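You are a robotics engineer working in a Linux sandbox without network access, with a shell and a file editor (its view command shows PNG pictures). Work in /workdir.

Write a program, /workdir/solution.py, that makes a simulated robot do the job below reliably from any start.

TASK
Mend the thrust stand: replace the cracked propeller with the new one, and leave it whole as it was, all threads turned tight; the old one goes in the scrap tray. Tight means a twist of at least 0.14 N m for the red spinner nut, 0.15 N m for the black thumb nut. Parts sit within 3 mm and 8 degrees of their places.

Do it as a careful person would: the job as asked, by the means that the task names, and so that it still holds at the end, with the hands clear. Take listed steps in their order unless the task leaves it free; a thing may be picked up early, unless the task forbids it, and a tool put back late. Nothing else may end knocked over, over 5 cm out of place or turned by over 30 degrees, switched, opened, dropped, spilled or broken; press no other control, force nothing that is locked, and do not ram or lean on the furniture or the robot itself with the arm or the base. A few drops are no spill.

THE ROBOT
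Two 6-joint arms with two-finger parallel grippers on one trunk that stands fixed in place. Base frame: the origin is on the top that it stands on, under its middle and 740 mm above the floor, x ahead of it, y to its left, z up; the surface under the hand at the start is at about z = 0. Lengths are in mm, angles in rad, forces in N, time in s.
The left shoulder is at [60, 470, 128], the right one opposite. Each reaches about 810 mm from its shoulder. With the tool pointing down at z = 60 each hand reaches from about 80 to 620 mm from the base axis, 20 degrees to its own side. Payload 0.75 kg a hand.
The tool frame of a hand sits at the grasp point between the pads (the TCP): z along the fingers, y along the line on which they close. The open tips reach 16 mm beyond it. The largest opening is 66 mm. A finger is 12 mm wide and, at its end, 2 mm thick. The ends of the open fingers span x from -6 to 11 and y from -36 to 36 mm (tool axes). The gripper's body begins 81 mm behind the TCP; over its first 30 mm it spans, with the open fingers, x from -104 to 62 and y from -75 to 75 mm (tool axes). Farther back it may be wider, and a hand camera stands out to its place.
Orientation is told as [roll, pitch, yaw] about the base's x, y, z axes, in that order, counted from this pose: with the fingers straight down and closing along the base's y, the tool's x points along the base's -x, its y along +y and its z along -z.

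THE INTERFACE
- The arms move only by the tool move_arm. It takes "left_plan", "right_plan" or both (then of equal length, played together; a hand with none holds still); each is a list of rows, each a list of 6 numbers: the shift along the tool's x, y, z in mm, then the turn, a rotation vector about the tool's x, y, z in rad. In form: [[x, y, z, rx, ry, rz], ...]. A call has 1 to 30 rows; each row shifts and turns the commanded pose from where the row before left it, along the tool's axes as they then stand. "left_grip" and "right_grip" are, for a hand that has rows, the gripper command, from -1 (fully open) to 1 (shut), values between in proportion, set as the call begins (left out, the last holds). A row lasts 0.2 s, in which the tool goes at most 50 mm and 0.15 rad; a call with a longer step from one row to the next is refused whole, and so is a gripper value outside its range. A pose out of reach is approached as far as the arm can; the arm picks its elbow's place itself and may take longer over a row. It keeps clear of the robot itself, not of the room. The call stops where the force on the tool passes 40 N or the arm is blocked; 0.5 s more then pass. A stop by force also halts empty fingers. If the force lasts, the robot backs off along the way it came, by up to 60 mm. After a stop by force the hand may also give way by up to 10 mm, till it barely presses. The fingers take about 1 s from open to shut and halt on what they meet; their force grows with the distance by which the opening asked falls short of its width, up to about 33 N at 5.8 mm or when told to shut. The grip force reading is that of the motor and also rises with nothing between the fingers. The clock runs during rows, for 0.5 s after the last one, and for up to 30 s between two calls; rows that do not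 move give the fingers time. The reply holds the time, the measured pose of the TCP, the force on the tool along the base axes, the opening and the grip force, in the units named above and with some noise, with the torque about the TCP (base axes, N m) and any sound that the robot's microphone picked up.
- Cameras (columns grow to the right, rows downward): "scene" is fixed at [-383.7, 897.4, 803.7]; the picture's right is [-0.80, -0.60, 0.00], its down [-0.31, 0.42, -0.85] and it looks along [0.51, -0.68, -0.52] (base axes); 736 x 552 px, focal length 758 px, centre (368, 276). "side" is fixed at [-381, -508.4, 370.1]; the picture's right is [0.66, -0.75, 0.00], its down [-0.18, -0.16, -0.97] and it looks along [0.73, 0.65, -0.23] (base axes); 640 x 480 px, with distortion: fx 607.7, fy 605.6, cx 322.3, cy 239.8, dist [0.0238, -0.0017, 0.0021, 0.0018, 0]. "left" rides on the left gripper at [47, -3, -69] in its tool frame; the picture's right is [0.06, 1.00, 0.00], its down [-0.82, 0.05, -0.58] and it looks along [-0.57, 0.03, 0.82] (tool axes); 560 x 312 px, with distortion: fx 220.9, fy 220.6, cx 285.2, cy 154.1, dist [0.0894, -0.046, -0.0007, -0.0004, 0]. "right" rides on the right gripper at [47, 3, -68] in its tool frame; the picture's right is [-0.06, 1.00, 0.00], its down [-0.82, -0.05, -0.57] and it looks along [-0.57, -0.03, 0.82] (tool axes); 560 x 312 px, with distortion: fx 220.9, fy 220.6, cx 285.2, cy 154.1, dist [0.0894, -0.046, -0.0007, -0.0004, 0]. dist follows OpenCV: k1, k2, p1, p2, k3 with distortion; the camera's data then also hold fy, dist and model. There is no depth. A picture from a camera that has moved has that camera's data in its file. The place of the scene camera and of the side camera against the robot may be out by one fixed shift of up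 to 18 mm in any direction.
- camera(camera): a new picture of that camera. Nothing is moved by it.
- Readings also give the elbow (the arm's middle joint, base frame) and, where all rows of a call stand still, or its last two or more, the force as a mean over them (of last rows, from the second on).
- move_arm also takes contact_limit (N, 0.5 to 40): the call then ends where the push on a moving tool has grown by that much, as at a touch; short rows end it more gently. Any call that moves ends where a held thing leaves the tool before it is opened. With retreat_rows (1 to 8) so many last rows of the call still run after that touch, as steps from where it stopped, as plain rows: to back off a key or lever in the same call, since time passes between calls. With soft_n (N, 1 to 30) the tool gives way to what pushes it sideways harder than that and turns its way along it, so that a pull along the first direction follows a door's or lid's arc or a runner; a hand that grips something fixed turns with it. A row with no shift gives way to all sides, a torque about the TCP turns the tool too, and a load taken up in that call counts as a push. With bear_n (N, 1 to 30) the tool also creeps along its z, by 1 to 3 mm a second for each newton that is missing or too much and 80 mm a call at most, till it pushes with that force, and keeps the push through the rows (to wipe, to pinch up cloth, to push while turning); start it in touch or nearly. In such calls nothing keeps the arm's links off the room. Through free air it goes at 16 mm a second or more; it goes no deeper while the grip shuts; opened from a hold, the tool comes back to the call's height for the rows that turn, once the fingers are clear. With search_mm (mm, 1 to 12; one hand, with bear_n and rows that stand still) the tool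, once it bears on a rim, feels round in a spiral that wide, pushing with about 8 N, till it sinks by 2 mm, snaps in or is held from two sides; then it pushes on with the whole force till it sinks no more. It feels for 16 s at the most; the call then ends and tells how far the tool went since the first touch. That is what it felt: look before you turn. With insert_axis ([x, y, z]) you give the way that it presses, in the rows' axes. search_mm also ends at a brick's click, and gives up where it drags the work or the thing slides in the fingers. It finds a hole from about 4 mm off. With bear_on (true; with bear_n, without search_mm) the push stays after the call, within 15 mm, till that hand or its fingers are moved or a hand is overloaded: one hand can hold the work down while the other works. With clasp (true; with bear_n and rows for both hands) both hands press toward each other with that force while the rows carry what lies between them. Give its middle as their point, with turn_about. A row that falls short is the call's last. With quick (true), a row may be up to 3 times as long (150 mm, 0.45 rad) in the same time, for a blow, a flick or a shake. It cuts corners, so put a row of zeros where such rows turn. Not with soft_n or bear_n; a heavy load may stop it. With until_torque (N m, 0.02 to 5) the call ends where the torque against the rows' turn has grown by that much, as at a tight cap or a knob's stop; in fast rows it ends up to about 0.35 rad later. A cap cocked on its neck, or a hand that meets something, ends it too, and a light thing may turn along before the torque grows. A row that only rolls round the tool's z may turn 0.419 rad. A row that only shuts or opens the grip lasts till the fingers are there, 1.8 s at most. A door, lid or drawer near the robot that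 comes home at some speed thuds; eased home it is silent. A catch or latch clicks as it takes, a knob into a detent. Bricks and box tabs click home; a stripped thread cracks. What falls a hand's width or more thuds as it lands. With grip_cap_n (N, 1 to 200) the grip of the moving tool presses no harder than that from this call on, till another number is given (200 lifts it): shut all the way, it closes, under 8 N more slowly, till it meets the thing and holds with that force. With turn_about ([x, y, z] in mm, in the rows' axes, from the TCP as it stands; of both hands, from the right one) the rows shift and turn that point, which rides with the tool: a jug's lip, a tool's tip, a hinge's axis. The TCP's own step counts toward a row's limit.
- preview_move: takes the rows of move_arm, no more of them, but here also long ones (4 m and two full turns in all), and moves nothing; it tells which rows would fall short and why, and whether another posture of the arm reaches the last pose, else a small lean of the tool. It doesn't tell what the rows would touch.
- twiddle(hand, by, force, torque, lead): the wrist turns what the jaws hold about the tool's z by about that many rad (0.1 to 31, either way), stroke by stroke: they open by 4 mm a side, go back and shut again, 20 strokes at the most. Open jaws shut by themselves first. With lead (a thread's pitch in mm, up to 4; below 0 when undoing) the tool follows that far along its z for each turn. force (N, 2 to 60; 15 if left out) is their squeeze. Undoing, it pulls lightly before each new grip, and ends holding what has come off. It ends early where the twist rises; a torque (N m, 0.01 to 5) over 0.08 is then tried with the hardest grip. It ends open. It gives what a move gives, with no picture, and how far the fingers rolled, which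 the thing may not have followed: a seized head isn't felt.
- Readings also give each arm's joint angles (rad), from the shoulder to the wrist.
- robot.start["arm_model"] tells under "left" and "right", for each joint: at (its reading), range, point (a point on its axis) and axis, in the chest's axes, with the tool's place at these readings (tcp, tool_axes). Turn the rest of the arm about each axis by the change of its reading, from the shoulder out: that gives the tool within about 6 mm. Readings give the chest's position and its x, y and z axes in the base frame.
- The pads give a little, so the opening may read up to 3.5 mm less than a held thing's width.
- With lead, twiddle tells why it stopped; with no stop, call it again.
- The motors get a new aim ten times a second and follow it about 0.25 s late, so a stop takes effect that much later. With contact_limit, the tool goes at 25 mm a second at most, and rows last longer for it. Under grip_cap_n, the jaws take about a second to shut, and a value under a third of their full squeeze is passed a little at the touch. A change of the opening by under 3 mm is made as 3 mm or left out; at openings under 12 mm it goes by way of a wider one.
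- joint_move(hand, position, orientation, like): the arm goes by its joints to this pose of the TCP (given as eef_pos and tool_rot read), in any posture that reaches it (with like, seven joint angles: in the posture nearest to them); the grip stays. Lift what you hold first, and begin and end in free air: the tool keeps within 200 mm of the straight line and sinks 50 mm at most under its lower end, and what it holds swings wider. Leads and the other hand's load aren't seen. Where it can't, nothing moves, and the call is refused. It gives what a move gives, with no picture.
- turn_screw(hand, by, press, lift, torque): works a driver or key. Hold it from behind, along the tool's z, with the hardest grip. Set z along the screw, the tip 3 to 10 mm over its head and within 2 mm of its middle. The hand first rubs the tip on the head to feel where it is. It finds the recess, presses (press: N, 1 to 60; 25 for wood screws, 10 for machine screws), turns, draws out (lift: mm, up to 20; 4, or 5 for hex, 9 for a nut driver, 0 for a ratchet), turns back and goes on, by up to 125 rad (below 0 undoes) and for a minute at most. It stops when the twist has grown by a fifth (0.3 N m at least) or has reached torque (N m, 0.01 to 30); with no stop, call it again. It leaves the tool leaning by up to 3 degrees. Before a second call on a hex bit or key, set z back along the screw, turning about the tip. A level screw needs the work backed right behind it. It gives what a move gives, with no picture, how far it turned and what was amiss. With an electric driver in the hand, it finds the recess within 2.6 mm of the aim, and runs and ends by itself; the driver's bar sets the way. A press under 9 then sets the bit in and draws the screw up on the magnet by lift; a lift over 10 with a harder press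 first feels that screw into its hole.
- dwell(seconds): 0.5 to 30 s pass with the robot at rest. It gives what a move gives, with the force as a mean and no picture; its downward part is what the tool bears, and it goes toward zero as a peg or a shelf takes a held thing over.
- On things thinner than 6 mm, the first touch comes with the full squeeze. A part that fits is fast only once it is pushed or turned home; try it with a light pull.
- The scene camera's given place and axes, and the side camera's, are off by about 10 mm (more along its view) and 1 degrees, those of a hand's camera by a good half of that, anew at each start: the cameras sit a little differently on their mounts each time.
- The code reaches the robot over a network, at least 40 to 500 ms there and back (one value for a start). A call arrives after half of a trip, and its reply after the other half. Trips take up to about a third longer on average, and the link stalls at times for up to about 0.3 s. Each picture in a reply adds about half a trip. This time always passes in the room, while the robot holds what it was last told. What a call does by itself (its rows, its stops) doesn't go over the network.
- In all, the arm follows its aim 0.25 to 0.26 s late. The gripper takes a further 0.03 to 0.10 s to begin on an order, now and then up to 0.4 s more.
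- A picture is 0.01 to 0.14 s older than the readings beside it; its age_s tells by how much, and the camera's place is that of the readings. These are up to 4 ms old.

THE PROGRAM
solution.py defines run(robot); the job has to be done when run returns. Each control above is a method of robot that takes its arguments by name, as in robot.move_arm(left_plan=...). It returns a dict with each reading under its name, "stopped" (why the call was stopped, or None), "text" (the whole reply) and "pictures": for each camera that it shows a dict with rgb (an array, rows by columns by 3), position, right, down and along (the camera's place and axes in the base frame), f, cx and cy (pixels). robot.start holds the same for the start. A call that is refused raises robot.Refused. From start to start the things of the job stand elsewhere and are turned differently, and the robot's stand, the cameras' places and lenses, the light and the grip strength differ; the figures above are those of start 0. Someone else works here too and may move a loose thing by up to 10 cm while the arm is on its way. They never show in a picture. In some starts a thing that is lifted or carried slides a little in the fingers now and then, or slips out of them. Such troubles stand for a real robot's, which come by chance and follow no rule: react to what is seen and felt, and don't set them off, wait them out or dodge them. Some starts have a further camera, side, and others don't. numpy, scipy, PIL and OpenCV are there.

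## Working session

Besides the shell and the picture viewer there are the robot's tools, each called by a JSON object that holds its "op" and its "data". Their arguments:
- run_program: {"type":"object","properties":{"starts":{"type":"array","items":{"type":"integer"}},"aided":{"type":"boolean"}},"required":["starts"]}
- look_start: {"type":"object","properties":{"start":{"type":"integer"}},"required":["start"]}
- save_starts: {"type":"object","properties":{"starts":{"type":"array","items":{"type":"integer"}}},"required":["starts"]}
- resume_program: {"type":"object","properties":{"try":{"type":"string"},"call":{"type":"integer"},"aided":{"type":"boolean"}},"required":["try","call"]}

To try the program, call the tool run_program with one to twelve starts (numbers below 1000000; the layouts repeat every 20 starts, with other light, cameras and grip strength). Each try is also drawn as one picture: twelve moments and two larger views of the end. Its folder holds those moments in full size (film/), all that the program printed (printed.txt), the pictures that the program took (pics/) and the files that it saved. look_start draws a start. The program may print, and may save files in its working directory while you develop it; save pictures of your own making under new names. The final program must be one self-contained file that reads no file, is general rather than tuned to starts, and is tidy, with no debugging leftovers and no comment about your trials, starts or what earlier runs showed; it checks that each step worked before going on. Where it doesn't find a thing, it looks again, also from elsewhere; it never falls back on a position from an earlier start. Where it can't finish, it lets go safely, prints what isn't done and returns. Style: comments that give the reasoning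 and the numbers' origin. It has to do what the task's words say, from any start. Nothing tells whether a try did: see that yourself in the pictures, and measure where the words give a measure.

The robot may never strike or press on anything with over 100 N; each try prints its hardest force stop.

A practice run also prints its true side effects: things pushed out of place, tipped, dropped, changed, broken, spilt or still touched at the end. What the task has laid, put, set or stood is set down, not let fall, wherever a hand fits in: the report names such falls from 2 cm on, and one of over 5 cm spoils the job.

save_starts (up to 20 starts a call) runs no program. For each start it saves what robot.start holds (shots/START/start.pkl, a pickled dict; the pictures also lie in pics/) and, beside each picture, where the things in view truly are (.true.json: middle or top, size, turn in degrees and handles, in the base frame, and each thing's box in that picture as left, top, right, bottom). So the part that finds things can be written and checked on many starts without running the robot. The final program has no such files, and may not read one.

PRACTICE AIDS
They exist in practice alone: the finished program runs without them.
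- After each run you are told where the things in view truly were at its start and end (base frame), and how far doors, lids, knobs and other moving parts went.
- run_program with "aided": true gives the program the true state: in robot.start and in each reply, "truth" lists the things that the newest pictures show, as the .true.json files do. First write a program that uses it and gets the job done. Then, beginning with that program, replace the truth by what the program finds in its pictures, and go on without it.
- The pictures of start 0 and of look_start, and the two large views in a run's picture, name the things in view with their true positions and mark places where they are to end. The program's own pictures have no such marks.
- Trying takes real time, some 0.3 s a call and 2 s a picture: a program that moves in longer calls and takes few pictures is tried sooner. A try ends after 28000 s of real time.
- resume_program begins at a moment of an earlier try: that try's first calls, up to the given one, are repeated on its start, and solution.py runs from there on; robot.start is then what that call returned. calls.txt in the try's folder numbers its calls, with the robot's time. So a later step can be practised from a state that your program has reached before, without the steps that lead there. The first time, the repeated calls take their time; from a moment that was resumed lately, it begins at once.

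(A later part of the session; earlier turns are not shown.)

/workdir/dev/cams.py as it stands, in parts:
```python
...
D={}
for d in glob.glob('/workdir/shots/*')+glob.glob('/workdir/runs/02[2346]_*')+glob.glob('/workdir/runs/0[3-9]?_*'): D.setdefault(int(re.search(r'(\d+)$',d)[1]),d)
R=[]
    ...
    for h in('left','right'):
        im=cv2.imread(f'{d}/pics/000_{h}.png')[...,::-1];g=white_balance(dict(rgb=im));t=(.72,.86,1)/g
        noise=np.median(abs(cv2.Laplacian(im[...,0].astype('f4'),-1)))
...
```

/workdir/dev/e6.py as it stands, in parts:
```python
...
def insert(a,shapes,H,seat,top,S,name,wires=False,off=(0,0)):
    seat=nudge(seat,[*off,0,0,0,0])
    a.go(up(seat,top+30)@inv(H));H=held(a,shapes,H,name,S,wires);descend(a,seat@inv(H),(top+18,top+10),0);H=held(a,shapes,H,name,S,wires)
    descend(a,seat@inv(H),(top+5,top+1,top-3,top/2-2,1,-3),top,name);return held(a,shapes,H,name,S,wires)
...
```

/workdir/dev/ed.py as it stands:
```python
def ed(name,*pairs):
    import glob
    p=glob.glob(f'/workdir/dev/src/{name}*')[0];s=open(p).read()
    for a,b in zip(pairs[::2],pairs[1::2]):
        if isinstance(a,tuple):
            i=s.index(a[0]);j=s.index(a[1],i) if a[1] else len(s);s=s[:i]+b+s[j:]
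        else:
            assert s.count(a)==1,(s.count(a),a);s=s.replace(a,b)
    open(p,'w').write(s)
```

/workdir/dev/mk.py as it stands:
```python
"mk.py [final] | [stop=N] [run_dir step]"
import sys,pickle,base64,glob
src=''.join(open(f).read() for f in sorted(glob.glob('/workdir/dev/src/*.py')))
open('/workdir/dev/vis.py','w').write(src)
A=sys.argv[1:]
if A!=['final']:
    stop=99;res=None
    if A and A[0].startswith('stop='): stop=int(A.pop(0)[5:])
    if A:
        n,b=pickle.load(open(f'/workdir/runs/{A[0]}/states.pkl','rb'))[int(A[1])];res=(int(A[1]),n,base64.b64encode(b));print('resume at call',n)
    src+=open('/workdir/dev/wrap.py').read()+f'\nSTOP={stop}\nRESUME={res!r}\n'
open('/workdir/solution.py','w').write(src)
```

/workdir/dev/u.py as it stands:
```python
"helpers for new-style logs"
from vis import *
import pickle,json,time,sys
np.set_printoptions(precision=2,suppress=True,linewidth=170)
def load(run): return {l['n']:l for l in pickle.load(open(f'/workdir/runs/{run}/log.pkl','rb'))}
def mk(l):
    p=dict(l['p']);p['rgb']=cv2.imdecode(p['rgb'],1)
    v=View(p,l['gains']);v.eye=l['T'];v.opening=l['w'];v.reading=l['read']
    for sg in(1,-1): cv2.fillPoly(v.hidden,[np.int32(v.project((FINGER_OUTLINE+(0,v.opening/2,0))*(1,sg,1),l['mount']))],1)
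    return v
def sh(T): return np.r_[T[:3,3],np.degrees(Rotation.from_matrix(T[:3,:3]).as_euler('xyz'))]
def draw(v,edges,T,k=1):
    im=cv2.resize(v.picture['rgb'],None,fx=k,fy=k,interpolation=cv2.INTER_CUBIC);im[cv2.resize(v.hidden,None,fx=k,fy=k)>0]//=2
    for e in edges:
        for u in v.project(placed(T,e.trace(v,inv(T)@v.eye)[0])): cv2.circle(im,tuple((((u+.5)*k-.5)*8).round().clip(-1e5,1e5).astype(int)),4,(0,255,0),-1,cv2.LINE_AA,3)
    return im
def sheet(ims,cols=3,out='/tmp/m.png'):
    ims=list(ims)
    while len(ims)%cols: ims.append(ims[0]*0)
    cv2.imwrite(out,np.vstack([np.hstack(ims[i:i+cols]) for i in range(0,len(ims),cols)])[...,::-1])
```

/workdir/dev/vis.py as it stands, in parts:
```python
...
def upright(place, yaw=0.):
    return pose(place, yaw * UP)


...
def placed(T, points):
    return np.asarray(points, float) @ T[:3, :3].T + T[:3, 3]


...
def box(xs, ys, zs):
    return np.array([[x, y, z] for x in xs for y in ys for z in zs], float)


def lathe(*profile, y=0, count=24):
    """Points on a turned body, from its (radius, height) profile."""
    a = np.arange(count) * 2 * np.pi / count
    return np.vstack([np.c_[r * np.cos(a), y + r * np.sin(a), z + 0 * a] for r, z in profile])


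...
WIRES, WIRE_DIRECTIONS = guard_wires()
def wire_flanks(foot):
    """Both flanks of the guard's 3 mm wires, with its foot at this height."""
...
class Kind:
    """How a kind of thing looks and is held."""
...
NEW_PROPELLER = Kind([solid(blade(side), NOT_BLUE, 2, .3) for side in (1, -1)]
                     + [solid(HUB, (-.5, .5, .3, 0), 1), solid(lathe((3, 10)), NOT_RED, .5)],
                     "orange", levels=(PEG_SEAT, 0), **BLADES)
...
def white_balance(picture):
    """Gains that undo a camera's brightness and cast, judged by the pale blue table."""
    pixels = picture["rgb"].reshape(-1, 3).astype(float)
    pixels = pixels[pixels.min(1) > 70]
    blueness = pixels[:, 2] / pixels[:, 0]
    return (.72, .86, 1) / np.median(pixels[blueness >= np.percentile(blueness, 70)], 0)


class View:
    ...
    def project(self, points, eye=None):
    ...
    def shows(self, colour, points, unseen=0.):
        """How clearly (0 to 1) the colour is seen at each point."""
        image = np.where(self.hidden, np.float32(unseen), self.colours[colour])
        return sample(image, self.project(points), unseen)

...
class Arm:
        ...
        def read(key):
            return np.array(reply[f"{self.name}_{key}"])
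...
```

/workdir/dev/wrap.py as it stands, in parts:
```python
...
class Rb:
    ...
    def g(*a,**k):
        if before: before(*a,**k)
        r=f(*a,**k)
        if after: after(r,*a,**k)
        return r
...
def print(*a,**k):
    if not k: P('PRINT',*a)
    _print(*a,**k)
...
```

View /tmp/m.png

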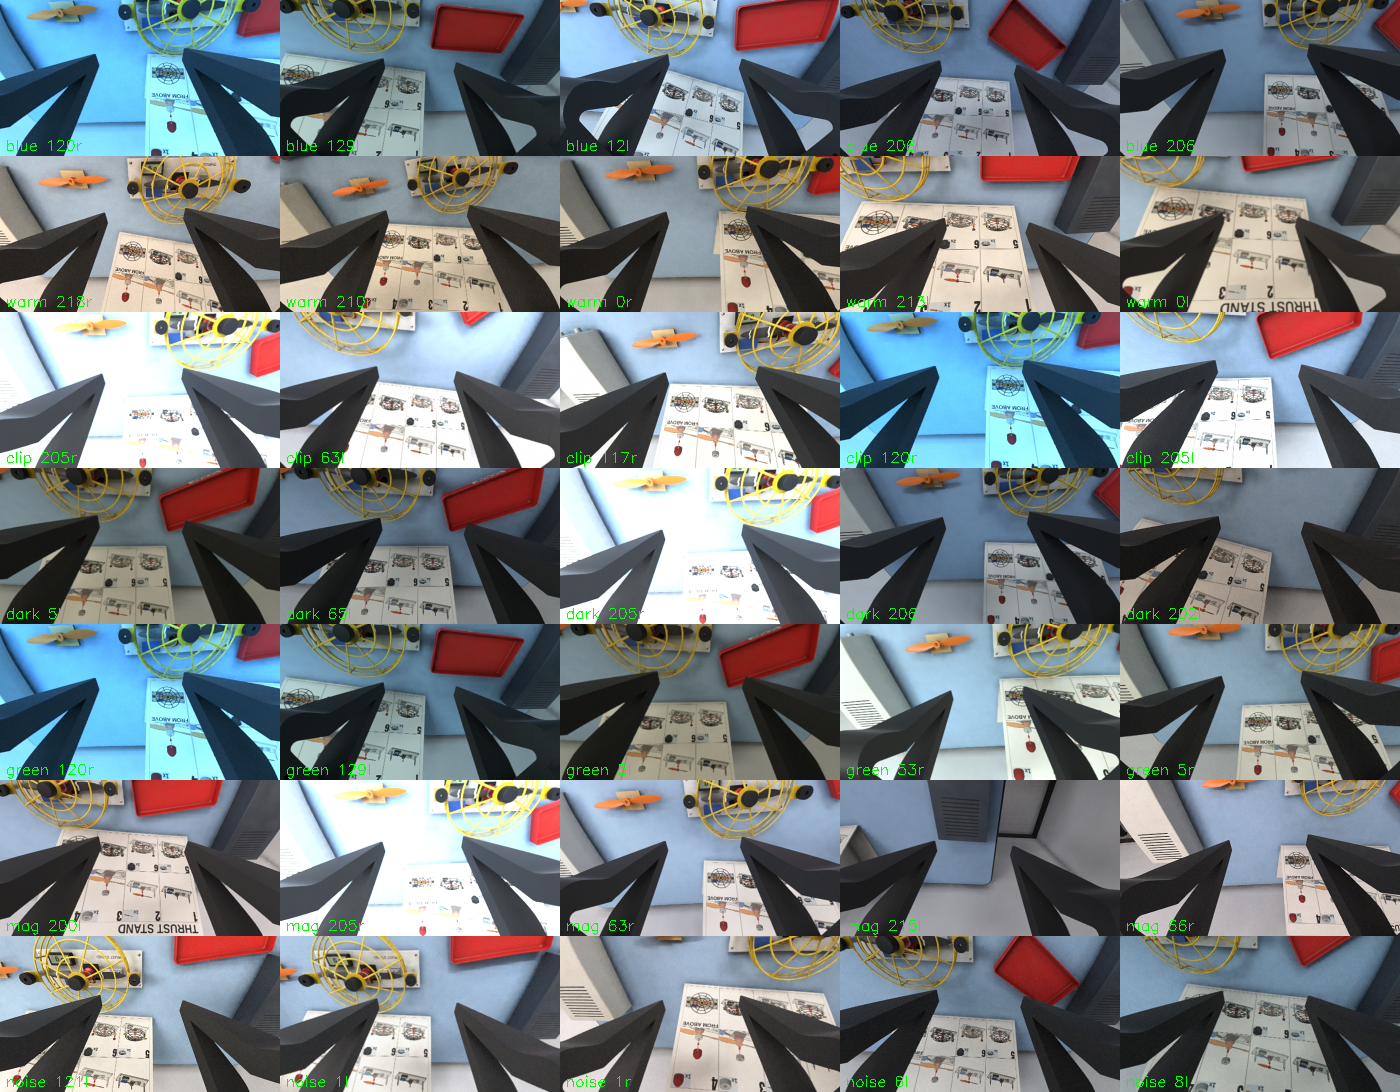

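{"op": "save_starts", "data": {"starts": [220,221,222,223,224,225,226,227,228,229,230,231,232,233,234,235,236,237,238,239]}}

```text
shots/220: start.pkl, pics/000_scene.true.json, pics/000_right.true.json, pics/000_left.true.json, pics/000_side.true.json
shots/221: start.pkl, pics/000_scene.true.json, pics/000_right.true.json, pics/000_left.true.json, pics/000_side.true.json
shots/222: start.pkl, pics/000_scene.true.json, pics/000_right.true.json, pics/000_left.true.json, pics/000_side.true.json
shots/223: start.pkl, pics/000_scene.true.json, pics/000_right.true.json, pics/000_left.true.json, pics/000_side.true.json
shots/224: start.pkl, pics/000_scene.true.json, pics/000_right.true.json, pics/000_left.true.json, pics/000_side.true.json
shots/225: start.pkl, pics/000_scene.true.json, pics/000_right.true.json, pics/000_left.true.json, pics/000_side.true.json
shots/226: start.pkl, pics/000_scene.true.json, pics/000_right.true.json, pics/000_left.true.json, pics/000_side.true.json
shots/227: start.pkl, pics/000_scene.true.json, pics/000_right.true.json, pics/000_left.true.json, pics/000_side.true.json
shots/228: start.pkl, pics/000_scene.true.json, pics/000_right.true.json, pics/000_left.true.json, pics/000_side.true.json
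shots/229: start.pkl, pics/000_scene.true.json, pics/000_right.true.json, pics/000_left.true.json, pics/000_side.true.json
shots/230: start.pkl, pics/000_scene.true.json, pics/000_right.true.json, pics/000_left.true.json, pics/000_side.true.json
shots/231: start.pkl, pics/000_scene.true.json, pics/000_right.true.json, pics/000_left.true.json, pics/000_side.true.json
shots/232: start.pkl, pics/000_scene.true.json, pics/000_right.true.json, pics/000_left.true.json, pics/000_side.true.json
shots/233: start.pkl, pics/000_scene.true.json, pics/000_right.true.json, pics/000_left.true.json, pics/000_side.true.json
shots/234: start.pkl, pics/000_scene.true.json, pics/000_right.true.json, pics/000_left.true.json, pics/000_side.true.json
shots/235: start.pkl, pics/000_scene.true.json, pics/000_right.true.json, pics/000_left.true.json, pics/000_side.true.json
shots/236: start.pkl, pics/000_scene.true.json, pics/000_right.true.json, pics/000_left.true.json, pics/000_side.true.json
shots/237: start.pkl, pics/000_scene.true.json, pics/000_right.true.json, pics/000_left.true.json, pics/000_side.true.json
shots/238: start.pkl, pics/000_scene.true.json, pics/000_right.true.json, pics/000_left.true.json, pics/000_side.true.json
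shots/239: start.pkl, pics/000_scene.true.json, pics/000_right.true.json, pics/000_left.true.json, pics/000_side.true.json
```

{"op": "save_starts", "data": {"starts": [240,241,242,243,244,245,246,247,248,249,250,251,252,253,254,255,256,257,258,259]}}

```text
shots/240: start.pkl, pics/000_scene.true.json, pics/000_right.true.json, pics/000_left.true.json, pics/000_side.true.json
shots/241: start.pkl, pics/000_scene.true.json, pics/000_right.true.json, pics/000_left.true.json, pics/000_side.true.json
shots/242: start.pkl, pics/000_scene.true.json, pics/000_right.true.json, pics/000_left.true.json, pics/000_side.true.json
shots/243: start.pkl, pics/000_scene.true.json, pics/000_right.true.json, pics/000_left.true.json, pics/000_side.true.json
shots/244: start.pkl, pics/000_scene.true.json, pics/000_right.true.json, pics/000_left.true.json, pics/000_side.true.json
shots/245: start.pkl, pics/000_scene.true.json, pics/000_right.true.json, pics/000_left.true.json, pics/000_side.true.json
shots/246: start.pkl, pics/000_scene.true.json, pics/000_right.true.json, pics/000_left.true.json, pics/000_side.true.json
shots/247: start.pkl, pics/000_scene.true.json, pics/000_right.true.json, pics/000_left.true.json, pics/000_side.true.json
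shots/248: start.pkl, pics/000_scene.true.json, pics/000_right.true.json, pics/000_left.true.json, pics/000_side.true.json
shots/249: start.pkl, pics/000_scene.true.json, pics/000_right.true.json, pics/000_left.true.json, pics/000_side.true.json
shots/250: start.pkl, pics/000_scene.true.json, pics/000_right.true.json, pics/000_left.true.json, pics/000_side.true.json
shots/251: start.pkl, pics/000_scene.true.json, pics/000_right.true.json, pics/000_left.true.json, pics/000_side.true.json
shots/252: start.pkl, pics/000_scene.true.json, pics/000_right.true.json, pics/000_left.true.json, pics/000_side.true.json
shots/253: start.pkl, pics/000_scene.true.json, pics/000_right.true.json, pics/000_left.true.json, pics/000_side.true.json
shots/254: start.pkl, pics/000_scene.true.json, pics/000_right.true.json, pics/000_left.true.json, pics/000_side.true.json
shots/255: start.pkl, pics/000_scene.true.json, pics/000_right.true.json, pics/000_left.true.json, pics/000_side.true.json
shots/256: start.pkl, pics/000_scene.true.json, pics/000_right.true.json, pics/000_left.true.json, pics/000_side.true.json
shots/257: start.pkl, pics/000_scene.true.json, pics/000_right.true.json, pics/000_left.true.json, pics/000_side.true.json
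shots/258: start.pkl, pics/000_scene.true.json, pics/000_right.true.json, pics/000_left.true.json, pics/000_side.true.json
shots/259: start.pkl, pics/000_scene.true.json, pics/000_right.true.json, pics/000_left.true.json, pics/000_side.true.json
```

{"op": "save_starts", "data": {"starts": [260,261,262,263,264,265,266,267,268,269,270,271,272,273,274,275,276,277,278,279]}}

```text
shots/260: start.pkl, pics/000_scene.true.json, pics/000_right.true.json, pics/000_left.true.json, pics/000_side.true.json
shots/261: start.pkl, pics/000_scene.true.json, pics/000_right.true.json, pics/000_left.true.json, pics/000_side.true.json
shots/262: start.pkl, pics/000_scene.true.json, pics/000_right.true.json, pics/000_left.true.json, pics/000_side.true.json
shots/263: start.pkl, pics/000_scene.true.json, pics/000_right.true.json, pics/000_left.true.json, pics/000_side.true.json
shots/264: start.pkl, pics/000_scene.true.json, pics/000_right.true.json, pics/000_left.true.json, pics/000_side.true.json
shots/265: start.pkl, pics/000_scene.true.json, pics/000_right.true.json, pics/000_left.true.json, pics/000_side.true.json
shots/266: start.pkl, pics/000_scene.true.json, pics/000_right.true.json, pics/000_left.true.json, pics/000_side.true.json
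shots/267: start.pkl, pics/000_scene.true.json, pics/000_right.true.json, pics/000_left.true.json, pics/000_side.true.json
shots/268: start.pkl, pics/000_scene.true.json, pics/000_right.true.json, pics/000_left.true.json, pics/000_side.true.json
shots/269: start.pkl, pics/000_scene.true.json, pics/000_right.true.json, pics/000_left.true.json, pics/000_side.true.json
shots/270: start.pkl, pics/000_scene.true.json, pics/000_right.true.json, pics/000_left.true.json, pics/000_side.true.json
shots/271: start.pkl, pics/000_scene.true.json, pics/000_right.true.json, pics/000_left.true.json, pics/000_side.true.json
shots/272: start.pkl, pics/000_scene.true.json, pics/000_right.true.json, pics/000_left.true.json, pics/000_side.true.json
shots/273: start.pkl, pics/000_scene.true.json, pics/000_right.true.json, pics/000_left.true.json, pics/000_side.true.json
shots/274: start.pkl, pics/000_scene.true.json, pics/000_right.true.json, pics/000_left.true.json, pics/000_side.true.json
shots/275: start.pkl, pics/000_scene.true.json, pics/000_right.true.json, pics/000_left.true.json, pics/000_side.true.json
shots/276: start.pkl, pics/000_scene.true.json, pics/000_right.true.json, pics/000_left.true.json, pics/000_side.true.json
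shots/277: start.pkl, pics/000_scene.true.json, pics/000_right.true.json, pics/000_left.true.json, pics/000_side.true.json
shots/278: start.pkl, pics/000_scene.true.json, pics/000_right.true.json, pics/000_left.true.json, pics/000_side.true.json
shots/279: start.pkl, pics/000_scene.true.json, pics/000_right.true.json, pics/000_left.true.json, pics/000_side.true.json
```

{"op": "save_starts", "data": {"starts": [280,281,282,283,284,285,286,287,288,289,290,291,292,293,294,295,296,297,298,299]}}

```text
shots/280: start.pkl, pics/000_scene.true.json, pics/000_right.true.json, pics/000_left.true.json, pics/000_side.true.json
shots/281: start.pkl, pics/000_scene.true.json, pics/000_right.true.json, pics/000_left.true.json, pics/000_side.true.json
shots/282: start.pkl, pics/000_scene.true.json, pics/000_right.true.json, pics/000_left.true.json, pics/000_side.true.json
shots/283: start.pkl, pics/000_scene.true.json, pics/000_right.true.json, pics/000_left.true.json, pics/000_side.true.json
shots/284: start.pkl, pics/000_scene.true.json, pics/000_right.true.json, pics/000_left.true.json, pics/000_side.true.json
shots/285: start.pkl, pics/000_scene.true.json, pics/000_right.true.json, pics/000_left.true.json, pics/000_side.true.json
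shots/286: start.pkl, pics/000_scene.true.json, pics/000_right.true.json, pics/000_left.true.json, pics/000_side.true.json
shots/287: start.pkl, pics/000_scene.true.json, pics/000_right.true.json, pics/000_left.true.json, pics/000_side.true.json
shots/288: start.pkl, pics/000_scene.true.json, pics/000_right.true.json, pics/000_left.true.json, pics/000_side.true.json
shots/289: start.pkl, pics/000_scene.true.json, pics/000_right.true.json, pics/000_left.true.json, pics/000_side.true.json
shots/290: start.pkl, pics/000_scene.true.json, pics/000_right.true.json, pics/000_left.true.json, pics/000_side.true.json
shots/291: start.pkl, pics/000_scene.true.json, pics/000_right.true.json, pics/000_left.true.json, pics/000_side.true.json
shots/292: start.pkl, pics/000_scene.true.json, pics/000_right.true.json, pics/000_left.true.json, pics/000_side.true.json
shots/293: start.pkl, pics/000_scene.true.json, pics/000_right.true.json, pics/000_left.true.json, pics/000_side.true.json
shots/294: start.pkl, pics/000_scene.true.json, pics/000_right.true.json, pics/000_left.true.json, pics/000_side.true.json
shots/295: start.pkl, pics/000_scene.true.json, pics/000_right.true.json, pics/000_left.true.json, pics/000_side.true.json
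shots/296: start.pkl, pics/000_scene.true.json, pics/000_right.true.json, pics/000_left.true.json, pics/000_side.true.json
shots/297: start.pkl, pics/000_scene.true.json, pics/000_right.true.json, pics/000_left.true.json, pics/000_side.true.json
shots/298: start.pkl, pics/000_scene.true.json, pics/000_right.true.json, pics/000_left.true.json, pics/000_side.true.json
shots/299: start.pkl, pics/000_scene.true.json, pics/000_right.true.json, pics/000_left.true.json, pics/000_side.true.json
```

```bash
cd /workdir/dev; export OMP_NUM_THREADS=1 OPENBLAS_NUM_THREADS=1; cat > cams2.py <<'E'
from u import *
import glob,re
D={}
for d in glob.glob('/workdir/shots/*')+glob.glob('/workdir/runs/02[2346]_*')+glob.glob('/workdir/runs/0[3-9]?_*'): D.setdefault(int(re.search(r'(\d+)$',d)[1]),d)
A=[]
for cams in(('left','right'),('scene',),('side',)):
    R=[]
    for s,d in sorted(D.items()):
        for h in cams:
            im=cv2.imread(f'{d}/pics/000_{h}.png')
            if im is None: continue
            im=im[...,::-1];m=np.log(im.mean((0,1)));g=im.mean(2).astype('f4')
            sharp=np.percentile(abs(cv2.Sobel(g,-1,1,0)),99)/g.std()
            noise=np.median(abs(cv2.Laplacian(g,-1)))+.3
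            R.append((f'{s}{h[:2]}',[m.mean(),m[2]-m[0],m[1]-(m[0]+m[2])/2,np.log(sharp),np.log(noise),g.std()/g.mean()],cv2.resize(im,(280,156),interpolation=cv2.INTER_AREA)))
    X=np.array([r[1] for r in R]);Z=(X-np.median(X,0))/(1.48*np.median(abs(X-np.median(X,0)),0))
    A+=[(abs(z).max(),r[0],z,r[2]) for r,z in zip(R,Z)]
A.sort(key=lambda a:-a[0]);print(len(D),len(A));ims=[]
for a in A[:30]:
    im=a[3].copy();k=abs(a[2]).argmax();cv2.putText(im,f"{a[1]} {'bright blue green sharp noise contr'.split()[k]} {a[2][k]:.1f}",(5,150),0,.55,(0,255,0),2);ims.append(im)
sheet(ims,5)
E
python cams2.py 2>/dev/null
```

```text
166 664
```

View /tmp/m.png

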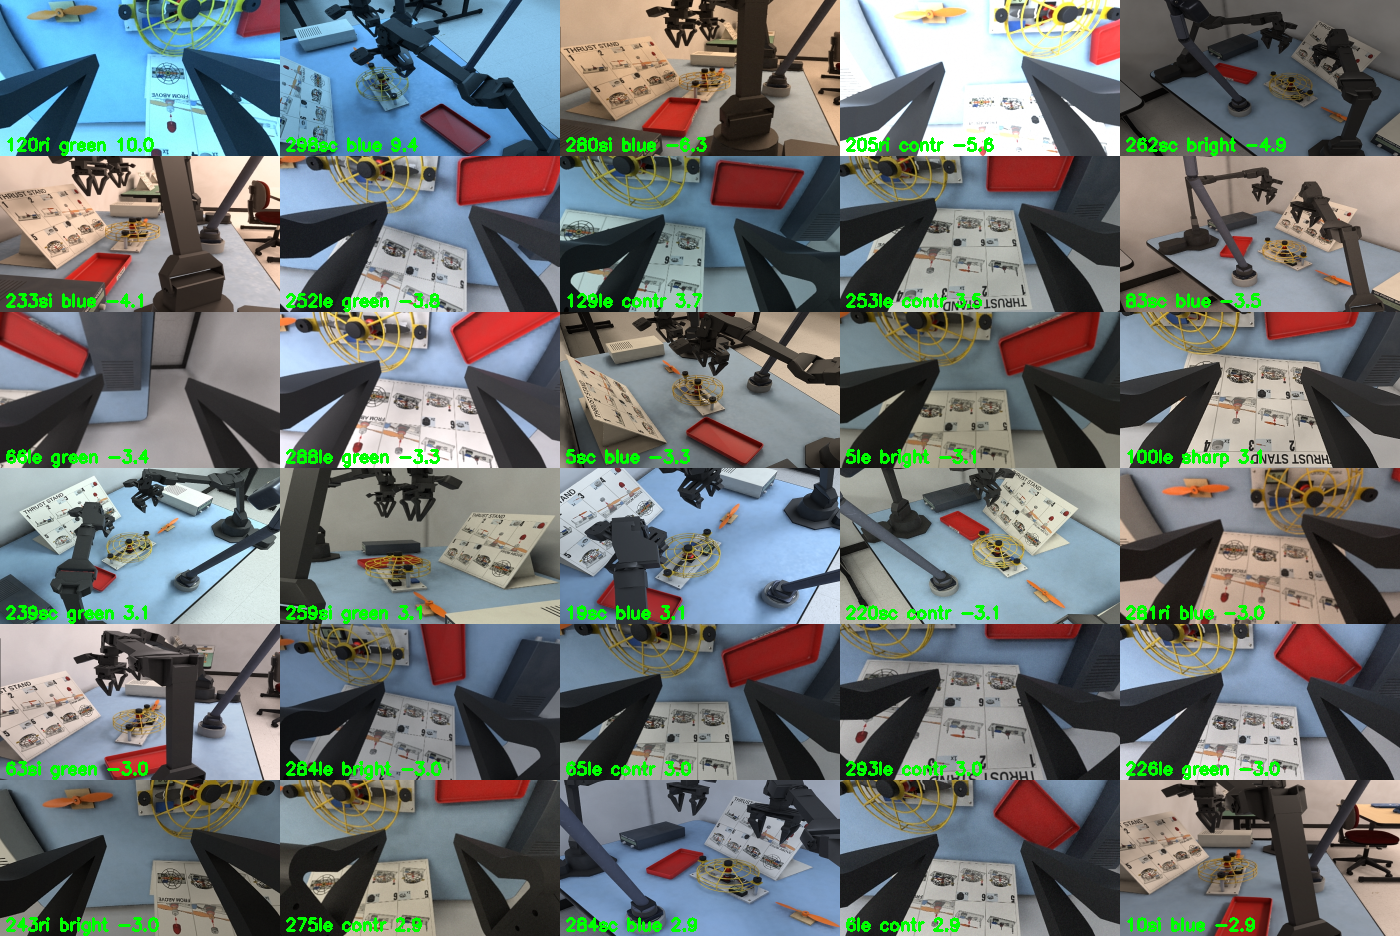

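```bash
cd /workdir/dev; export OMP_NUM_THREADS=1 OPENBLAS_NUM_THREADS=1; cat > /tmp/a.py <<'E'
import sys;sys.path.insert(0,'/workdir/dev')
from u import *
import glob,re
def wb2(ims,f=.55):
    p=np.vstack([i.reshape(-1,3) for i in ims]).astype(float)+1
    p=p[p[:,2]>f*np.percentile(p[:,2],95)]
    b=p[:,2]/p[:,0]
    return np.median(p[b>=np.percentile(b,70)],0)
for d in sorted(glob.glob('/workdir/runs/02[236]_*')):
    o=[]
    for h,ns in(('left',(9,14)),('right',(27,32))):
        I=lambda n:cv2.imread(f'{d}/pics/{n:03d}_{h}.png')[...,::-1]
        fs=sorted(glob.glob(f'{d}/pics/*_{h}.png'))
        a=(.72,.86,1)/white_balance(dict(rgb=I(0)));b=wb2([I(0)]);c=wb2([cv2.imread(fs[3])[...,::-1]])
        o.append(f'{a.astype(int)} {b/a} {c/a}')
    print(d[-3:],*o)
E
python /tmp/a.py
```

```text
t40 [129 147 166] [1.02 1.02 1.02] [1.26 1.27 1.29] [159 181 200] [1.01 1.01 1.01] [1.05 1.05 1.05]
t41 [130 151 176] [1.   1.01 1.  ] [1.18 1.18 1.18] [121 146 172] [1.   1.   0.99] [1.31 1.31 1.31]
t44 [121 144 172] [1.01 1.   1.01] [1.07 1.06 1.07] [135 167 205] [1.01 1.01 1.01] [1.08 1.08 1.08]
t48 [116 140 159] [1.   1.   0.99] [0.95 0.94 0.94] [111 132 149] [1.01 1.01 1.01] [0.95 0.95 0.95]
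t52 [130 150 164] [1.   1.   1.01] [1.05 1.05 1.05] [115 130 142] [1. 1. 1.] [1.28 1.27 1.27]
t53 [157 181 193] [1.04 1.04 1.04] [1.22 1.22 1.23] [160 198 224] [1.01 1.02 1.01] [1.04 1.05 1.05]
t54 [125 144 166] [1.01 1.01 1.01] [1.16 1.15 1.15] [123 152 179] [0.99 0.99 0.99] [1.15 1.14 1.13]
t55 [159 187 207] [1.01 1.01 1.  ] [1. 1. 1.] [143 167 182] [1.01 1.01 1.01] [1.1  1.09 1.09]
t56 [116 139 162] [1.   0.99 0.99] [1.1  1.09 1.09] [128 155 182] [1.01 1.01 1.01] [1.06 1.05 1.05]
t57 [149 170 189] [1.01 1.01 1.01] [1.13 1.14 1.14] [146 163 180] [1.01 1.01 1.01] [1.12 1.13 1.14]
t58 [143 172 192] [1.   1.01 1.01] [1.1  1.09 1.1 ] [139 164 182] [1. 1. 1.] [1.12 1.12 1.12]
t59 [114 132 144] [1.02 1.02 1.01] [1.02 1.02 1.02] [118 135 149] [0.99 1.   0.99] [1.17 1.17 1.17]
t60 [121 151 181] [1.   0.99 0.99] [0.98 0.97 0.98] [126 151 167] [1.   1.01 1.  ] [1.05 1.05 1.05]
t62 [138 173 206] [0.99 0.99 1.  ] [1.02 1.02 1.02] [131 156 179] [1. 1. 1.] [1.18 1.17 1.17]
t63 [174 203 236] [1.01 1.01 1.01] [0.97 0.96 0.97] [149 171 201] [1.01 1.01 1.  ] [1.05 1.05 1.05]
t65 [ 88 108 127] [0.98 0.97 0.98] [1.18 1.18 1.17] [125 152 177] [1.   1.   0.99] [1.02 1.01 1.02]
t66 [130 146 166] [1.12 1.08 1.04] [1.06 1.07 1.08] [138 156 180] [1.   1.   1.01] [1.06 1.06 1.07]
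t67 [169 197 217] [1.01 1.01 1.  ] [1.09 1.1  1.1 ] [130 160 182] [1.01 1.01 1.01] [1.16 1.16 1.16]
t69 [146 172 203] [1.01 1.01 1.  ] [1.1 1.1 1.1] [124 150 181] [1.   0.99 1.  ] [1.23 1.22 1.23]
t70 [115 130 145] [1.01 1.01 1.01] [1.1 1.1 1.1] [116 131 147] [1. 1. 1.] [1.12 1.11 1.1 ]
t71 [153 179 204] [1.01 1.01 1.01] [1.11 1.11 1.1 ] [177 197 220] [1.01 1.01 1.01] [1.04 1.05 1.05]
t77 [126 154 182] [1.01 1.01 1.01] [1.01 1.   1.01] [105 129 153] [0.98 0.98 0.99] [1.15 1.16 1.16]
t80 [111 130 148] [1.01 1.01 1.01] [1.16 1.15 1.15] [126 145 166] [1. 1. 1.] [0.98 0.98 0.98]
t83 [131 150 168] [1.01 1.01 1.01] [1.11 1.11 1.12] [148 165 182] [1.01 1.01 1.01] [0.89 0.88 0.89]
120 [137 163 189] [1.04 1.04 1.04] [1.11 1.1  1.1 ] [ 94 188 254] [0.96 0.95 1.  ] [1.03 1.03 1.  ]
121 [157 179 200] [1.01 1.01 1.  ] [1.03 1.03 1.02] [146 172 196] [1.01 1.01 1.01] [1.09 1.08 1.08]
122 [118 145 166] [1.   1.   1.01] [1.04 1.04 1.04] [140 166 183] [1.01 1.01 1.01] [1.04 1.04 1.04]
123 [138 171 209] [1.01 1.   1.  ] [1.06 1.05 1.05] [151 174 200] [1.01 1.01 1.  ] [1.05 1.06 1.06]
124 [129 158 179] [1. 1. 1.] [1.25 1.23 1.25] [123 149 175] [1.   1.01 1.  ] [1.21 1.21 1.21]
125 [108 139 169] [1.01 1.01 1.01] [1.18 1.16 1.15] [109 137 164] [1.   0.99 0.99] [1.18 1.17 1.16]
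126 [133 158 184] [1.14 1.12 1.1 ] [1.14 1.13 1.15] [124 142 159] [1.01 1.01 1.01] [1.12 1.12 1.12]
127 [160 181 201] [1.06 1.06 1.05] [1.05 1.04 1.04] [133 153 173] [1.01 1.01 1.01] [1.14 1.14 1.14]
128 [109 128 145] [1. 1. 1.] [1.18 1.17 1.17] [119 135 151] [1. 1. 1.] [1.03 1.04 1.04]
129 [ 88 124 149] [0.99 0.98 0.98] [1.19 1.19 1.18] [120 139 156] [0.99 0.99 0.99] [1.03 1.04 1.04]
130 [122 146 171] [1.01 1.   1.01] [1.11 1.1  1.1 ] [117 149 185] [1.   1.01 1.  ] [1.17 1.15 1.16]
131 [114 140 161] [1.01 1.01 1.01] [1.12 1.11 1.11] [137 168 200] [1. 1. 1.] [1.13 1.11 1.11]
```

```bash
cd /workdir/dev; export OMP_NUM_THREADS=1 OPENBLAS_NUM_THREADS=1; cat > /tmp/e.py <<'E'
import sys;sys.path.insert(0,'/workdir/dev')
from ed import ed
ed('b_','''GUARD = Kind([wire_flanks(0)]''','''TABS = box((-9, -6, 6, 9), (-120, -112, -105, 105, 112, 120), (38,))  # round the guard's two holes
GUARD = Kind([wire_flanks(0)]''',
'''np.vstack([WIRES[::5], box((-9, -6, 6, 9), (-120, -112, -105, 105, 112, 120), (38,))]),
             lathe((57, 50), (145, 36)), share=.35, period=np.pi,''','''np.vstack([WIRES[::5], TABS]), lathe((57, 50), (145, 36)), share=.35, period=np.pi,''')
ed('c_',('    pixels = picture["rgb"].reshape','    blueness ='),'''    pixels = picture["rgb"].reshape(-1, 3) + 1.
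    pixels = pixels[pixels[:, 2] > .55 * np.percentile(pixels[:, 2], 95)]  # leaves out the robot
''',
'''        self.colours = {
''','''        burnt = picture["rgb"] > 252  # an overexposed layer may truly be far brighter
        self.colours = {
''',
'''np.float32((warmth > .5) & (warmth < .85) & (top > .5))''','''np.float32((warmth > .5) & ((warmth < .85) | burnt[..., 2]) & (top > .5))''')
E
python /tmp/e.py; python mk.py stop=0
cat > /tmp/a.py <<'E'
import sys;sys.path.insert(0,'/workdir/dev')
from u import *
import glob,re
def ts(v,T): return [v.shows('yellow',placed(T@upright((0,0,0),k*np.pi/4),TABS),.5).mean() for k in range(4)]
for d in sorted(glob.glob('/workdir/runs/02[23]_*')):
    L=load(d.split('/')[-1]);t=open(d+'/dbg.txt').read();a=[];b=[]
    for n,p in re.findall(r'\[(\d+) \d+\]    measure \[(.*?)\].*\n.*confirm guard',t)+re.findall(r'\[(\d+) \d+\] found guard \[(.*?)\]',t):
        s=np.array(p.split(),float);r=ts(mk(L[int(n)]),upright(s[:3],np.radians(s[5])));a.append((r[0],max(r[1:])))
    for n,l in L.items():
        if l['load']=='guard':
            v=mk(l);b.append(ts(v,v.eye@inv(l['mount'])@l['hold'])[0])
    a=np.array(a);print(d[-3:],a[:,0],a[:,1].max().round(2),'held',np.min(b).round(2))
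E
python /tmp/a.py
```

```text
t40 [0.96 0.95 0.96 0.94] 0.5 held 0.81
t41 [1.   0.99 0.99 0.81] 0.5 held 0.86
t44 [1. 1. 1. 1.] 0.5 held 0.93
t48 [0.99 1.   1.   0.96] 0.5 held 0.93
t52 [1. 1. 1. 1.] 0.5 held 0.94
t53 [0.99 1.   1.   0.99] 0.5 held 0.93
t54 [1.   1.   1.   0.99] 0.5 held 0.92
t55 [1. 1. 1. 1.] 0.5 held 0.93
t56 [1. 1. 1. 1.] 0.5 held 0.94
t57 [1.   1.   1.   0.99] 0.5 held 0.96
t58 [1. 1. 1. 1. 1. 1. 1.] 0.5 held 0.94
t59 [1. 1. 1. 1.] 0.5 held 0.91
t60 [0.99 0.96 0.95 0.96] 0.5 held 0.82
t62 [1.   1.   1.   0.98] 0.5 held 0.9
t63 [1.   1.   1.   0.57] 0.5 held 0.93
t65 [1.   1.   1.   0.99] 0.5 held 0.9
t66 [1. 1. 1. 1.] 0.5 held 0.94
t67 [0.99 1.   1.   0.99] 0.5 held 0.82
t69 [1. 1. 1. 1.] 0.5 held 0.53
t70 [1. 1. 1. 1.] 0.5 held 0.92
t71 [1.   0.99 1.   1.   1.   0.99 0.98] 0.5 held 0.91
t77 [1.   1.   1.   0.99] 0.5 held 0.91
t80 [1. 1. 1. 1.] 0.5 held 0.95
t83 [1.  1.  1.  0.5] 0.5 held 0.92
```

{"op": "run_program", "data": {"starts": [205], "aided": true}}

```text
start 205: the program ran to its end; ended at 90 s after 61 calls; force stops 0; side effects: none; picture: runs/033_start205/film.png
truly, at the start (base frame, mm): new propeller middle [265.0, -325.0, 23.0], turned -86.0 degrees; propeller washer middle [265.0, -50.0, 65.0], turned -90.0 degrees; yellow wire guard middle [265.0, -50.0, 77.0], turned -90.0 degrees; red spinner nut middle [265.0, -50.0, 82.0], turned -90.0 degrees; black thumb nut middle [265.0, 62.0, 83.0], turned -90.0 degrees; black thumb nut middle [265.0, -162.0, 83.0], turned -90.0 degrees; cracked propeller middle [265.0, -50.0, 55.0], turned -90.0 degrees; scrap top [318.0, 227.0, 4.0], turned -67.0 degrees; scrap tray middle [318.0, 227.0, 14.0], turned -67.0 degrees; thrust stand leaflet middle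 [586.0, -52.0, 133.0], turned -88.0 degrees; bench power supply middle [350.0, -570.0, 45.0], turned -90.0 degrees
truly, at the end (base frame, mm): new propeller middle [265.0, -325.0, 23.0], turned -86.0 degrees; propeller washer middle [265.0, -50.0, 65.0], turned -90.0 degrees; yellow wire guard middle [265.0, -50.0, 77.0], turned -90.0 degrees; red spinner nut middle [265.0, -50.0, 82.0], turned -90.0 degrees; black thumb nut middle [265.0, 62.0, 83.0], turned -90.0 degrees; black thumb nut middle [265.0, -162.0, 83.0], turned -90.0 degrees; cracked propeller middle [265.0, -50.0, 55.0], turned -90.0 degrees; scrap top [318.0, 227.0, 4.0], turned -67.0 degrees; scrap tray middle [318.0, 227.0, 14.0], turned -67.0 degrees; bench power supply middle [350.0, -570.0, 45.0], turned -90.0 degrees
Stopped: the new propeller is not to be found
Not done: the whole job
end 61 89.5 real 137
```

```bash
cd /workdir/dev; export OMP_NUM_THREADS=1 OPENBLAS_NUM_THREADS=1; grep -E "calib|sight|stand " ../runs/033_start205/dbg.txt | cut -c1-150; cat > /tmp/a.py <<'E'
import sys;sys.path.insert(0,'/workdir/dev')
from u import *
L=load('033_start205');ns=[n for n in L if L[n]['h']=='right'];print(ns,(.72,.86,1)/L[ns[0]]['gains'])
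ims=[]
for n in [ns[4],ns[7],ns[8]]:
    v=mk(L[n]);ims+=[v.picture['rgb'],np.uint8(255*np.dstack([v.colours[c] for c in('orange','yellow','table')])),np.uint8(255*np.dstack([v.colours[c] for c in('red','grey','dark')]))]
    if n==ns[4]:
        P=v.project(placed(upright((265,-325,18),.07),NEW_PROPELLER.inside)).round().astype(int);print(v.picture['rgb'][P[:,1],P[:,0]].tolist())
sheet(ims)
E
python /tmp/a.py
```

```text
[7 8] calib left [-7.62  3.81  1.15 -0.34  0.55  0.5 ] hits 325 share 0.82
[22 23] calib right [ 2.44 -1.09  1.51 -0.33  0.11  0.19] hits 301 share 0.76
[32 35] sight [259.5 -43.2  -1.4   0.4   2.5   1.3] (np.float64(572.5101505184874), np.float64(0.6447186379712696))
[34 38] sight [260.9 -44.5  -1.   -0.1   2.6   1.6] (np.float64(246.06726891991727), np.float64(0.5202267841858716))
[37 45] sight [271.7 -49.4  -1.   -0.3  -1.5  -1.7] (np.float64(256.3478015281562), np.float64(0.25841512250822196))
[39 48] sight [274.6 -50.9  -1.4  -0.5  -1.4  -1.8] (np.float64(220.1293419031283), np.float64(0.3027913918887597))
[41 51] sight [272.3 -49.5  -0.2   0.5  -1.7  -2.2] (np.float64(293.28694516176057), np.float64(0.26614060359506403))
[43 54] sight [274.7 -50.4  -2.4  -0.8  -1.3  -2.2] (np.float64(346.068299759439), np.float64(0.41795688376743845))
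[43 54] stand [265.3 -46.2   0.    0.    0.    0.6] guess [265. -40.]
[18, 20, 22, 23, 25, 27, 29, 37, 39, 41, 43, 45, 48, 50, 52, 54, 56, 58, 60] [218. 254. 255.]
[[77, 81, 87], [78, 81, 89], [255, 255, 177], [255, 218, 115], [254, 213, 106], [251, 225, 187], [80, 84, 90], [82, 80, 88], [255, 254, 216], [253, 204, 104], [255, 204, 100], [255, 203, 103]]
```

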